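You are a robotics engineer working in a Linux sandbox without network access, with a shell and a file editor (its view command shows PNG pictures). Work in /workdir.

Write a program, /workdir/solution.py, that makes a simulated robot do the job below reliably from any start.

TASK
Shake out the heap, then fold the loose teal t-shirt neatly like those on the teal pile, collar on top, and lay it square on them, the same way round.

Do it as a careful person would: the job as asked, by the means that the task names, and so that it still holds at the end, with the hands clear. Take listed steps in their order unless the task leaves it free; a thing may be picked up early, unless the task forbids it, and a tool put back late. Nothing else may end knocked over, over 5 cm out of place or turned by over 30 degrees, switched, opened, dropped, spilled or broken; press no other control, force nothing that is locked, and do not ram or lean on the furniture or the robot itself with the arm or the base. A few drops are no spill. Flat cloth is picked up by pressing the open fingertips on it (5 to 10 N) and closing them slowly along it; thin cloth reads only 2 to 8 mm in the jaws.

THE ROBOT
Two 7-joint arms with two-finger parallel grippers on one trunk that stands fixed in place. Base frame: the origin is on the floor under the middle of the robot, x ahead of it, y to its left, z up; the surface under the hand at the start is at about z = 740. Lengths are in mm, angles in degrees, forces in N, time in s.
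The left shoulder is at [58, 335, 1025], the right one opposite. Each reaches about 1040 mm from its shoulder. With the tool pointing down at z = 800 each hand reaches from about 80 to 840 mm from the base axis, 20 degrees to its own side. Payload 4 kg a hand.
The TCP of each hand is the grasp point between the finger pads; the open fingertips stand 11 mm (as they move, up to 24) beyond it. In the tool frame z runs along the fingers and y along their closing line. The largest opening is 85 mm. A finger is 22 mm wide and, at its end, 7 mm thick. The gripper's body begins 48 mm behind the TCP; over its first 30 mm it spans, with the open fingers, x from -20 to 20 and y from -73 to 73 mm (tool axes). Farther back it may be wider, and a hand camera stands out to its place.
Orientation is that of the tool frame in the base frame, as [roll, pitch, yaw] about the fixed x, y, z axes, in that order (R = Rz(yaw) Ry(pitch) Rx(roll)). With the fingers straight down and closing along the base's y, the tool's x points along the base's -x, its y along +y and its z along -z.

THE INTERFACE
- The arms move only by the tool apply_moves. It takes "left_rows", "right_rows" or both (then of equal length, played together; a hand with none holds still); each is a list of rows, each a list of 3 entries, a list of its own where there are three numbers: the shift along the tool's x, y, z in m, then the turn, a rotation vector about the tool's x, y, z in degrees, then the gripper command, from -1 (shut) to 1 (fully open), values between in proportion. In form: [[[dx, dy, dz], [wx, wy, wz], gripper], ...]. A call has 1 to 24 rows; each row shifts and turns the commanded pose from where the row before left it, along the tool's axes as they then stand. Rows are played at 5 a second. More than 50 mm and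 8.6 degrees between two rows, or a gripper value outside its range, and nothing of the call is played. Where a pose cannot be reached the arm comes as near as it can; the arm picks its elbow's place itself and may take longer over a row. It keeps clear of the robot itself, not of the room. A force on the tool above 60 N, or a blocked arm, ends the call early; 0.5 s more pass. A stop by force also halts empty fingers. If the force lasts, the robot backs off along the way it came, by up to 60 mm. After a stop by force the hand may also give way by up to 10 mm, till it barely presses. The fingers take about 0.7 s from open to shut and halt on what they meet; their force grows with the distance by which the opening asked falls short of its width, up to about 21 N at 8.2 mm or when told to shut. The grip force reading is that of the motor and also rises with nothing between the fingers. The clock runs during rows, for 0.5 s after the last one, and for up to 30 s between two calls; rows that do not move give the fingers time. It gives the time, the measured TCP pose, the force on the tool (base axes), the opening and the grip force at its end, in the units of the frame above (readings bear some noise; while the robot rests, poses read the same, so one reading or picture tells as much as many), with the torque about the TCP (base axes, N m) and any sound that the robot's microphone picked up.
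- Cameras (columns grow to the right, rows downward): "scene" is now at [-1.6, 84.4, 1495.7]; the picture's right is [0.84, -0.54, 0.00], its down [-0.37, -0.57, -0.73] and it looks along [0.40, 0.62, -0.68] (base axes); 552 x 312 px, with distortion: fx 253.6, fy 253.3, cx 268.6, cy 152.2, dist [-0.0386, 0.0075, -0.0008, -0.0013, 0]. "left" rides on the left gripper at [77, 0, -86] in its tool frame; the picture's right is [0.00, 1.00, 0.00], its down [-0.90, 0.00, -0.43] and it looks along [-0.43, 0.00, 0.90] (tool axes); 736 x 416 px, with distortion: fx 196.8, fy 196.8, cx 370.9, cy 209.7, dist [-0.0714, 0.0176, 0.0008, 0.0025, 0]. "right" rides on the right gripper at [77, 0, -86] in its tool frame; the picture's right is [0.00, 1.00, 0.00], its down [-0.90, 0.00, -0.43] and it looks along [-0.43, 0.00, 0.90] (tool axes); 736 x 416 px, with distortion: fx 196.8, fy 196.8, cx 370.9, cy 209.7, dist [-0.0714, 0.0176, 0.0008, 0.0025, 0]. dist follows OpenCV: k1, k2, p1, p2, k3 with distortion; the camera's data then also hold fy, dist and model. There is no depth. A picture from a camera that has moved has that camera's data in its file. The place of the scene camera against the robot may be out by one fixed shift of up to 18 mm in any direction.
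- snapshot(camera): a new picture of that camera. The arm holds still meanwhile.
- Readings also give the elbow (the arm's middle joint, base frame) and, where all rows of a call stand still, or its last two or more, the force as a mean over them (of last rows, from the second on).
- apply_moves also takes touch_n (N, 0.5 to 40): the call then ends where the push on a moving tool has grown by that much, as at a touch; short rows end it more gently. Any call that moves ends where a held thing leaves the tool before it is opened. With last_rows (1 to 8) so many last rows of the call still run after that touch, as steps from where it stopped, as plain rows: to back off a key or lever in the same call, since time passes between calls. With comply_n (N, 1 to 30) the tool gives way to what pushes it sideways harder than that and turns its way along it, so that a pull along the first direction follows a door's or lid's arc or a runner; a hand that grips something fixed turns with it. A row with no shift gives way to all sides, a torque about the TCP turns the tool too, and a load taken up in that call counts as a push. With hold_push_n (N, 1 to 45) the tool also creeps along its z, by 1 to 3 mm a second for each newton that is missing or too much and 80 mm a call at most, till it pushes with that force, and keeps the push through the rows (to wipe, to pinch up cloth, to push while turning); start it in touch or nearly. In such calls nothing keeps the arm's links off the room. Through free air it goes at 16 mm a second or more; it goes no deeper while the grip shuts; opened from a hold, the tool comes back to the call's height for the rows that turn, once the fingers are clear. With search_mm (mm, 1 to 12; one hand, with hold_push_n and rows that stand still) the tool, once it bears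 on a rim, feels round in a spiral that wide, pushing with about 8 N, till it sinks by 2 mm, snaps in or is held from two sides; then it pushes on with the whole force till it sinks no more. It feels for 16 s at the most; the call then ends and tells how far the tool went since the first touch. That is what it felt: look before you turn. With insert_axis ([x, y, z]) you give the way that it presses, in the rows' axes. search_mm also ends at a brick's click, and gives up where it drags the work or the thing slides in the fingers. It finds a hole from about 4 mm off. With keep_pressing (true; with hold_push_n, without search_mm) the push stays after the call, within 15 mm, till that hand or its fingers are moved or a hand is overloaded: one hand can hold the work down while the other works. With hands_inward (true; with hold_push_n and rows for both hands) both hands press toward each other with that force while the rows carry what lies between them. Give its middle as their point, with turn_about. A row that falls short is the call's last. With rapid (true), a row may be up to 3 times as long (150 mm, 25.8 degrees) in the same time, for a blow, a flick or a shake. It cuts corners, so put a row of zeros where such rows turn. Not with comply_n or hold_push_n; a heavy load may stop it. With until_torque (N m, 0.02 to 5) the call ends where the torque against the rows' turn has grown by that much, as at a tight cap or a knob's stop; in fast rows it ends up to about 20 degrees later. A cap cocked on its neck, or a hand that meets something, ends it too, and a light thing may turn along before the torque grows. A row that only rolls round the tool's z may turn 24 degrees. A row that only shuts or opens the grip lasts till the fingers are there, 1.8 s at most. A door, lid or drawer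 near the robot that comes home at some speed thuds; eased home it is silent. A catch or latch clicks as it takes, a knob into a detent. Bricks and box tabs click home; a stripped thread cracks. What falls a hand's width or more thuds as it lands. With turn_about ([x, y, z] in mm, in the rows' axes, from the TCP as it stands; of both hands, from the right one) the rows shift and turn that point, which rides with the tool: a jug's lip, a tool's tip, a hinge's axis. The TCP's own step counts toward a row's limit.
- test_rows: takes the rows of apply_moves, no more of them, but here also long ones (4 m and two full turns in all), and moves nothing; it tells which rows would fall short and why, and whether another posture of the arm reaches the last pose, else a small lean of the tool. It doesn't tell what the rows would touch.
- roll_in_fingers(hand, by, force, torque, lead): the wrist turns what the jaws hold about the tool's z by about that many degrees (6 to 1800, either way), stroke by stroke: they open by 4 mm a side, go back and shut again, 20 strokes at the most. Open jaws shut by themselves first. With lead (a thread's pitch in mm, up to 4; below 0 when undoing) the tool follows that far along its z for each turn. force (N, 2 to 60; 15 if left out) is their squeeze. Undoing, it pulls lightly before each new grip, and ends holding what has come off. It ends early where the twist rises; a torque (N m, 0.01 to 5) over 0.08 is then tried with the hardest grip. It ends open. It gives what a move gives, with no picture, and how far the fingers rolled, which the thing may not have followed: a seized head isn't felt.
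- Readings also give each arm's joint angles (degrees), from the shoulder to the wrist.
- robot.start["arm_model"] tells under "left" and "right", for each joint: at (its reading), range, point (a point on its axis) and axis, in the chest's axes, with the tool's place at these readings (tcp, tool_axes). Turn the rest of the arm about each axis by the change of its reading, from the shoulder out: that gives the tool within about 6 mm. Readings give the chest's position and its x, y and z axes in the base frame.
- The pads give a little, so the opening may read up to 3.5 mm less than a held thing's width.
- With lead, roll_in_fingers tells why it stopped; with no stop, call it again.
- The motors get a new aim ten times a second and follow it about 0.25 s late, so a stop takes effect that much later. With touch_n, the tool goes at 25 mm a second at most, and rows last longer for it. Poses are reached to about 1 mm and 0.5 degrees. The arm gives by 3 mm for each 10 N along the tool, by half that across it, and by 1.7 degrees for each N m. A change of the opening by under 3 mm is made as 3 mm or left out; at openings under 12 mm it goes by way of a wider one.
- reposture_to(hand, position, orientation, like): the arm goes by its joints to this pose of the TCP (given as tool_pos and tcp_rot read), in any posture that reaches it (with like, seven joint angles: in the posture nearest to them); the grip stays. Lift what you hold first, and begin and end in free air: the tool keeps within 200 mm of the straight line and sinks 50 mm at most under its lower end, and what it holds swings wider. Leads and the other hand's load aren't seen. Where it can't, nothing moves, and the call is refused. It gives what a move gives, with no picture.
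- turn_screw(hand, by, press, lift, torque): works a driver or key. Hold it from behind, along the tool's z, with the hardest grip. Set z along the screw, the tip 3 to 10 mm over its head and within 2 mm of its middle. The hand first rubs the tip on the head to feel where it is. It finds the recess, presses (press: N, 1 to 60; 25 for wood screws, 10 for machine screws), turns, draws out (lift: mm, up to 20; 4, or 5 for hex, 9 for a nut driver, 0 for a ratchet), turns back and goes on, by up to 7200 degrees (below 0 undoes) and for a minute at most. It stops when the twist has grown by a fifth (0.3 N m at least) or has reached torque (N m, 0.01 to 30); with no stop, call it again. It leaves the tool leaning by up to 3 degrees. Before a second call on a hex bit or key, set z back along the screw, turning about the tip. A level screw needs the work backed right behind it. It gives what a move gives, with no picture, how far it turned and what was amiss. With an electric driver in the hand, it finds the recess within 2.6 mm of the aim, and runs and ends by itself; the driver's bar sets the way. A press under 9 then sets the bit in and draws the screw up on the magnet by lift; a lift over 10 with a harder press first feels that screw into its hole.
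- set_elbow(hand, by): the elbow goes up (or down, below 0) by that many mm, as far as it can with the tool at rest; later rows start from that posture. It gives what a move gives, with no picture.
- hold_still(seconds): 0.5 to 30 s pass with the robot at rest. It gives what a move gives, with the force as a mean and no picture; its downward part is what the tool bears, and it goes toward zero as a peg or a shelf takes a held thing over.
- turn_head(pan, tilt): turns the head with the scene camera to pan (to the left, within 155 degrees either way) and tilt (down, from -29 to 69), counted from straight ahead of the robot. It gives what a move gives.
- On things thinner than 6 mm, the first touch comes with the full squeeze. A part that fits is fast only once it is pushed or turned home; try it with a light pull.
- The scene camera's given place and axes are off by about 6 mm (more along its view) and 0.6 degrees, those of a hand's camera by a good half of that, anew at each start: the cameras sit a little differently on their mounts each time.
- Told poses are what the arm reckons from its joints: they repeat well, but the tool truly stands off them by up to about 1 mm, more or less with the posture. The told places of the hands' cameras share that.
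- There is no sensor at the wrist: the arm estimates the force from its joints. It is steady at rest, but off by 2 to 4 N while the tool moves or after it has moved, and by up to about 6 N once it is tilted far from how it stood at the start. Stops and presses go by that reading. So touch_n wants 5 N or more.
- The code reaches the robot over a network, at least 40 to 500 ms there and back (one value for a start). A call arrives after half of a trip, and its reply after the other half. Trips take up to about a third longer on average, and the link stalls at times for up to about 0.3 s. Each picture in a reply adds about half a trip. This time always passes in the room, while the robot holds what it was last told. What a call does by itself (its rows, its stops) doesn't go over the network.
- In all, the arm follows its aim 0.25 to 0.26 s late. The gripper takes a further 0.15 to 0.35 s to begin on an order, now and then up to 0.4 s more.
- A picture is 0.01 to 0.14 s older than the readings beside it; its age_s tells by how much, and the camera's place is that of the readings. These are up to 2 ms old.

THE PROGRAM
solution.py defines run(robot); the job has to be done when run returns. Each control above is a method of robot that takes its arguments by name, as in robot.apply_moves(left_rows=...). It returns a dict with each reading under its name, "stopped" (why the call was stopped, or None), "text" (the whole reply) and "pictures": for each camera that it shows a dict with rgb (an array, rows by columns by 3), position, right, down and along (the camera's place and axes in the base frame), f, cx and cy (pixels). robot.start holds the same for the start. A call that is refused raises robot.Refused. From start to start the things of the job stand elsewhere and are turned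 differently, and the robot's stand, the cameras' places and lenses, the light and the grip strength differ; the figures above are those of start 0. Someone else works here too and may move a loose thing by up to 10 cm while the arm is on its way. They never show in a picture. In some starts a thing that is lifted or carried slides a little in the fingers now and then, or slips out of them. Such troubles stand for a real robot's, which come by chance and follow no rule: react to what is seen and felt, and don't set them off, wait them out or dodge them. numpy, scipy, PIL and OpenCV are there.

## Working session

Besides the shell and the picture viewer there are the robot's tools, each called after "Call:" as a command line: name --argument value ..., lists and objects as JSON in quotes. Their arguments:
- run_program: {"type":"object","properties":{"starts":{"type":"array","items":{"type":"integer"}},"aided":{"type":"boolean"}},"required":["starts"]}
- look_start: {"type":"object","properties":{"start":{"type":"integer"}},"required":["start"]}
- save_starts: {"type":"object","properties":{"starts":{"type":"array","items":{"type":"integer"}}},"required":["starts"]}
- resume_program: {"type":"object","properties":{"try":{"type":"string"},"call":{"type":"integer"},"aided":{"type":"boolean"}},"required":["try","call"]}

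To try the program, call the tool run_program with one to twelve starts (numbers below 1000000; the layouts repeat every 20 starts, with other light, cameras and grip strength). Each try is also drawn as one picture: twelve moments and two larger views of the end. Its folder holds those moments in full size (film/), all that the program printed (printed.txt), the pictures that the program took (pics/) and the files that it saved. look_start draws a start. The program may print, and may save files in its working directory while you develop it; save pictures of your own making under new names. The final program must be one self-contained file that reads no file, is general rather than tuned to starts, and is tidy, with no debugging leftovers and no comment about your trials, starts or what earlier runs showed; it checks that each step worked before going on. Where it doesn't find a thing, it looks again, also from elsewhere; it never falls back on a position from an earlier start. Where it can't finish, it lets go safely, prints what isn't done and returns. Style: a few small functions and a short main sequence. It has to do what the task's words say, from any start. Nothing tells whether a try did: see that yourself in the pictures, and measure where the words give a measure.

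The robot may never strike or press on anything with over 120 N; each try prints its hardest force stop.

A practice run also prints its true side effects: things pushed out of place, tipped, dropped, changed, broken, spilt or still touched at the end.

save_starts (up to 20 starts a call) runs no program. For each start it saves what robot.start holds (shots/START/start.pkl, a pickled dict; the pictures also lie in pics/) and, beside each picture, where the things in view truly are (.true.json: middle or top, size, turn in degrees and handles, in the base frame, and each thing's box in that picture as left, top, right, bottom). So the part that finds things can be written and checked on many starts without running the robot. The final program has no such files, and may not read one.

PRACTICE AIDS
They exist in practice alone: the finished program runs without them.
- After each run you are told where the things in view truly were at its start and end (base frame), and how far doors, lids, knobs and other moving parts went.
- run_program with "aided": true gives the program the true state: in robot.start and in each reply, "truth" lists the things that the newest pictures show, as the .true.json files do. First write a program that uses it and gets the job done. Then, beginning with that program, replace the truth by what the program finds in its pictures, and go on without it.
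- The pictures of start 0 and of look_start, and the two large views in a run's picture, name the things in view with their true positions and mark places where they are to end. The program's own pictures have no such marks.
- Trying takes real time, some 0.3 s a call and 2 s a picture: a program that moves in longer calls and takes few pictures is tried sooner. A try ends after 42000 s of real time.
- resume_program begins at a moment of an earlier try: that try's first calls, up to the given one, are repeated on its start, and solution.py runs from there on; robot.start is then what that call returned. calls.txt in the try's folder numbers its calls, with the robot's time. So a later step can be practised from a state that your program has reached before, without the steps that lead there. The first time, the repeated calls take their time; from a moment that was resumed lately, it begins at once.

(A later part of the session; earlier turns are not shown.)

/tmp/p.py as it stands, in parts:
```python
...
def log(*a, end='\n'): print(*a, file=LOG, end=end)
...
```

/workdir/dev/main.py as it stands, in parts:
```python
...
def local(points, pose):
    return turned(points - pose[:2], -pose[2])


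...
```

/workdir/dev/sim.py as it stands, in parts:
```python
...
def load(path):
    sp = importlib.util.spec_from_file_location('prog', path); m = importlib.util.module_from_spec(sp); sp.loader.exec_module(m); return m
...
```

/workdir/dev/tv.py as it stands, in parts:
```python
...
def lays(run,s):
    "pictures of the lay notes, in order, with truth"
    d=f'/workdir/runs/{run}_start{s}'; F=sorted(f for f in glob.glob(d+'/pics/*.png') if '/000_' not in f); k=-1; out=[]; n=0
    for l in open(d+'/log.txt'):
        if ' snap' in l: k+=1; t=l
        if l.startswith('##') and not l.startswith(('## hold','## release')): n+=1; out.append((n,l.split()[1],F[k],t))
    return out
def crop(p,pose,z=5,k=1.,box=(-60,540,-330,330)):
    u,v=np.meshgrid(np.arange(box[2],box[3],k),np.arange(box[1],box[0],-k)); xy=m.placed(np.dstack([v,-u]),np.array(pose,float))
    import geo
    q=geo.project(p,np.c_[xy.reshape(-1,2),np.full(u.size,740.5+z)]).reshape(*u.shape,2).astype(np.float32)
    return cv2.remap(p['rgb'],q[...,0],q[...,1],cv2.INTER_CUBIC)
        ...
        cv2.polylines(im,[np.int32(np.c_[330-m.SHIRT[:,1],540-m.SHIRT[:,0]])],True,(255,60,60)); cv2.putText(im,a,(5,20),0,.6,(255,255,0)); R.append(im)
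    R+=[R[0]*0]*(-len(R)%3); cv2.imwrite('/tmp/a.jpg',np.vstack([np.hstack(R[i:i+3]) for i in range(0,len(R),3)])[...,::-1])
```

```bash
cd /workdir/dev; for n in $(seq 12 23); do f=../runs/012_start$n/log.txt; echo -n "$n: "; grep '## hold' $f | awk '{printf "%s%s ", $3, ($3=="side"?$4:"")}'; grep -h 'TROUB\|Error' $f | tr '\n' ' '; echo " meet:$(grep -c meet $f)"; done
cat > fin.py <<'E'
# fin.py RUN starts.. : rectified strip / packet / back views
import sys,re,tv,cv2,numpy as np
m=tv.m; run=sys.argv[1]; kinds=sys.argv[2].split(','); R=[]
for s in sys.argv[3:]:
    L=tv.lays(run,s); N=[l for l in open(f'/workdir/runs/{run}_start{s}/log.txt') if l.startswith('##') and not l.startswith(('## hold','## release'))]
    for kind in kinds:
        k=[i for i,e in enumerate(L) if e[1]==kind]
        if not k: continue
        e=L[k[-1]]; pose=np.array(list(map(float,N[k[-1]].split()[2:5]))); z={'strip':6,'lay':3,'packet':16,'work':38,'home':38}.get(kind,56); K=float(__import__('os').environ.get('K',1))
        box={'strip':(-25,495,-140,140),'lay':(-40,500,-290,290)}.get(kind,(-160,160,-150,150)); im=tv.crop(tv.load(e[2]),pose,z,K,box); im=np.clip(im*(122/np.median(im[im.min(2)>20])),0,255).astype(np.uint8)
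        O={'strip':m.STRIP,'lay':m.SHIRT}.get(kind,m.PACKET); px=lambda q:np.int32(np.c_[-box[2]-q[:,1],box[1]-q[:,0]]/K)
        for a,b in zip(O,np.roll(O,1,0)):
            for p in px(np.linspace(a,b,2+int(np.linalg.norm(a-b)/5))): im[p[1],p[0]]=255,60,60
        q=re.search(r"truth (\[.*?\]) neck (\S+ \S+)",e[3])
        if q:
            c=np.array([list(map(float,x.split()))[:2] for x in eval(q[1])+[q[2]]])
            for i,p in enumerate(px(m.local(c,pose))): cv2.circle(im,tuple(map(int,p)),2,[(255,160,0),(255,0,255),(255,255,255)][i//2],-1)
        cv2.putText(im,'%s %s'%(s,kind),(3,14),0,.5,(255,255,0)); R.append(im)
rows=[[]]
for im in R:
    if sum(i.shape[1] for i in rows[-1])+im.shape[1]>1910: rows.append([])
    rows[-1].append(im)
rows=[np.hstack([np.pad(i,((0,max(j.shape[0] for j in r)-i.shape[0]),(0,0),(0,0))) for i in r]) for r in rows]; w=max(r.shape[1] for r in rows)
cv2.imwrite('/tmp/a.jpg',np.vstack([np.pad(r,((0,0),(0,w-r.shape[1]),(0,0))) for r in rows])[...,::-1],[1,92])
E
python fin.py 012 packet,back 12 13 14 15 17 19 20 21 23
```

```text
12: heap tip ends corner side-1 side-1 side1 side1  meet:0
13: heap tip ends side-1 side1 side1 pull  meet:0
14: heap tip ends side-1 side1 side1 pull  meet:0
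15: heap tip ends corner side-1 side1 pull side1 pull side1 pull side1 pull  meet:0
16: heap tip tip ends corner top side1 pull side1 side-1 side1 side1 pull side1 TROUBLE the shirt would not lie flat  meet:0
17: heap tip ends corner side-1 side-1 side1  meet:0
18: heap tip ends tip ends corner top side1 side1 side-1 side-1 side1 side1 pull TROUBLE the shirt would not lie flat  meet:0
19: heap tip ends corner corner top side-1 side1  meet:0
20: heap tip ends corner top side1 side-1 side1 side-1 side1 pull side1  meet:0
21: heap tip tip tip ends corner top side1 side-1 hem side1  meet:0
22: heap tip ends top side1 TROUBLE the pile is not to be seen  meet:0
23: heap tip heap tip ends corner side-1 side1 side1 pull side-1 hem side1  meet:0
```

View /tmp/a.jpg

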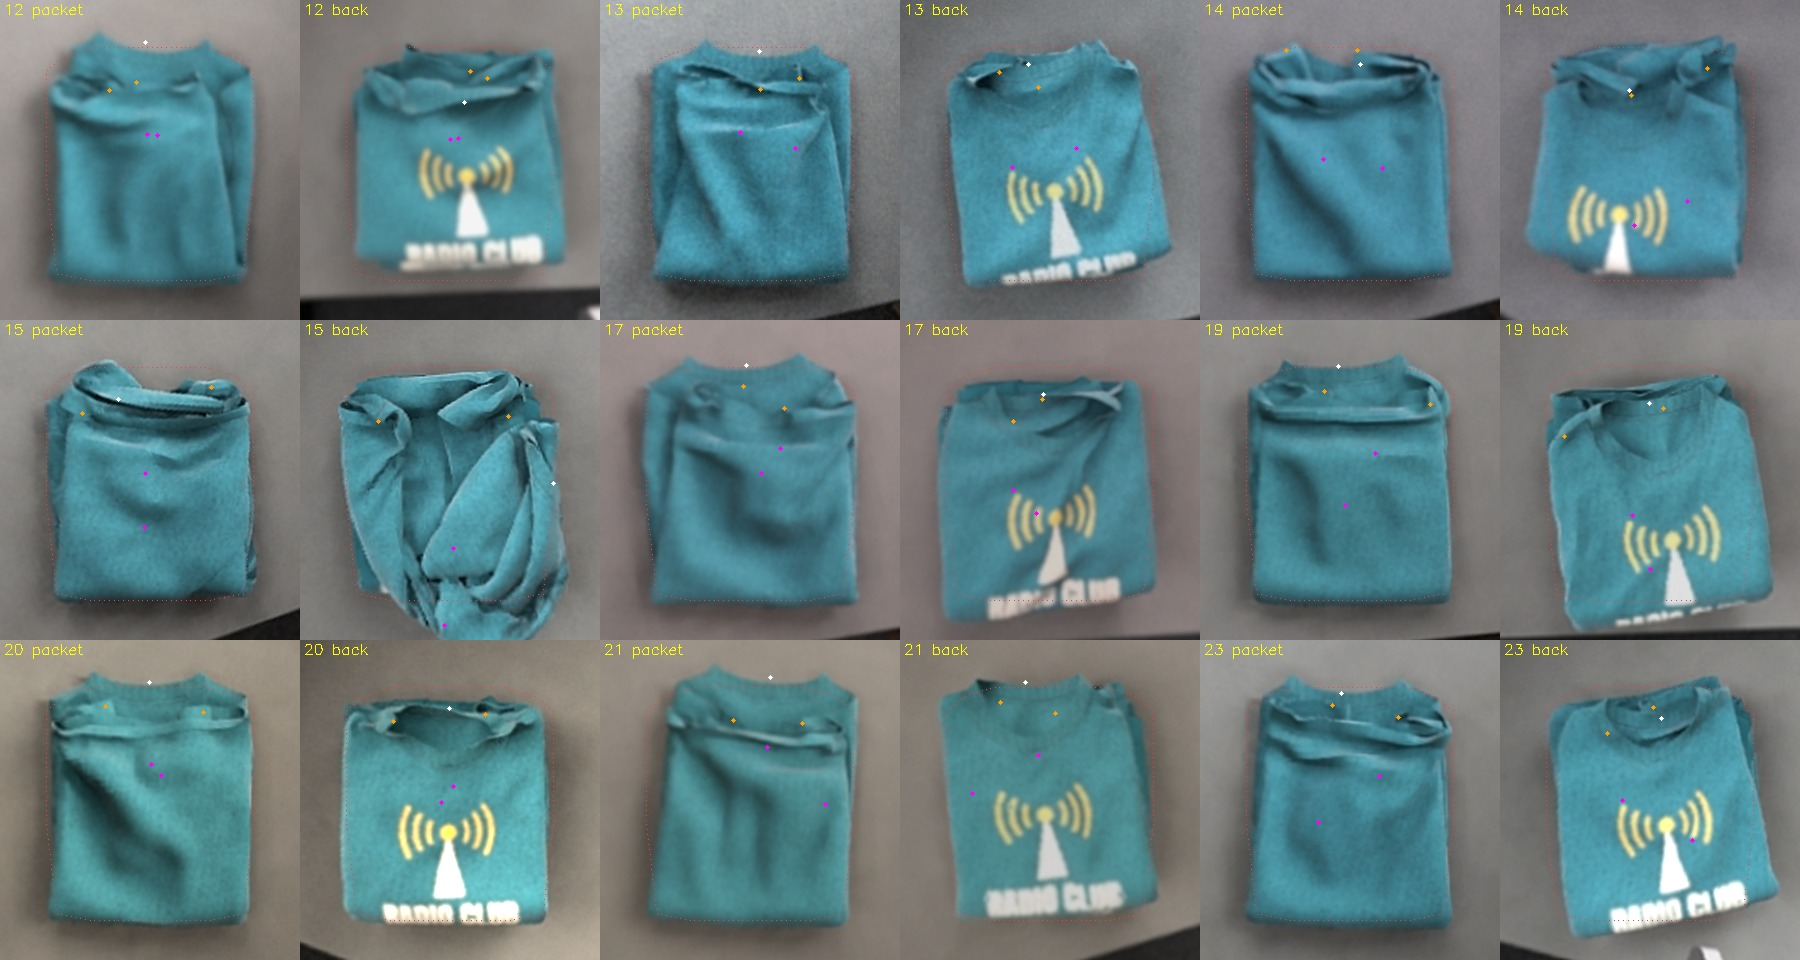

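```bash
cd /workdir; ls dev; wc -l dev/*.py
```

```text
ac.py
b.sh
cat.sh
cloth.py
db.py
dv.py
e1.py
e2.py
ev.py
ev2.py
exp1.py
exp2.py
exp3.py
exp4.py
exp5.py
fake.py
fin.py
geo.py
hook.py
jit.py
kin.py
main.py
main_r010.py
main_r012.py
main_v0.py
ov.py
ov0.jpg
ov1.jpg
ov2.jpg
ov3.jpg
par.log
pv.py
r.sh
rig.py
sim.py
strip.py
t.jpg
t1.py
t2.py
t3.py
t4.py
t5.py
t6.py
tl.py
tv.py
two.sh
x1.py
x1_r010.py
x1_r012.py
x2.py
    23 dev/ac.py
   241 dev/cloth.py
    12 dev/db.py
    20 dev/dv.py
    32 dev/e1.py
    15 dev/e2.py
    13 dev/ev.py
    12 dev/ev2.py
    61 dev/exp1.py
    25 dev/exp2.py
    79 dev/exp3.py
    25 dev/exp4.py
    15 dev/exp5.py
    36 dev/fake.py
    24 dev/fin.py
    32 dev/geo.py
    41 dev/hook.py
   129 dev/jit.py
    49 dev/kin.py
   687 dev/main.py
   586 dev/main_r010.py
   687 dev/main_r012.py
   428 dev/main_v0.py
    18 dev/ov.py
    12 dev/pv.py
    82 dev/rig.py
   198 dev/sim.py
     9 dev/strip.py
    12 dev/t1.py
    19 dev/t2.py
    37 dev/t3.py
     5 dev/t4.py
    15 dev/t5.py
    18 dev/t6.py
    28 dev/tl.py
    25 dev/tv.py
    44 dev/x1.py
    37 dev/x1_r010.py
    44 dev/x1_r012.py
    25 dev/x2.py
  3900 total
```

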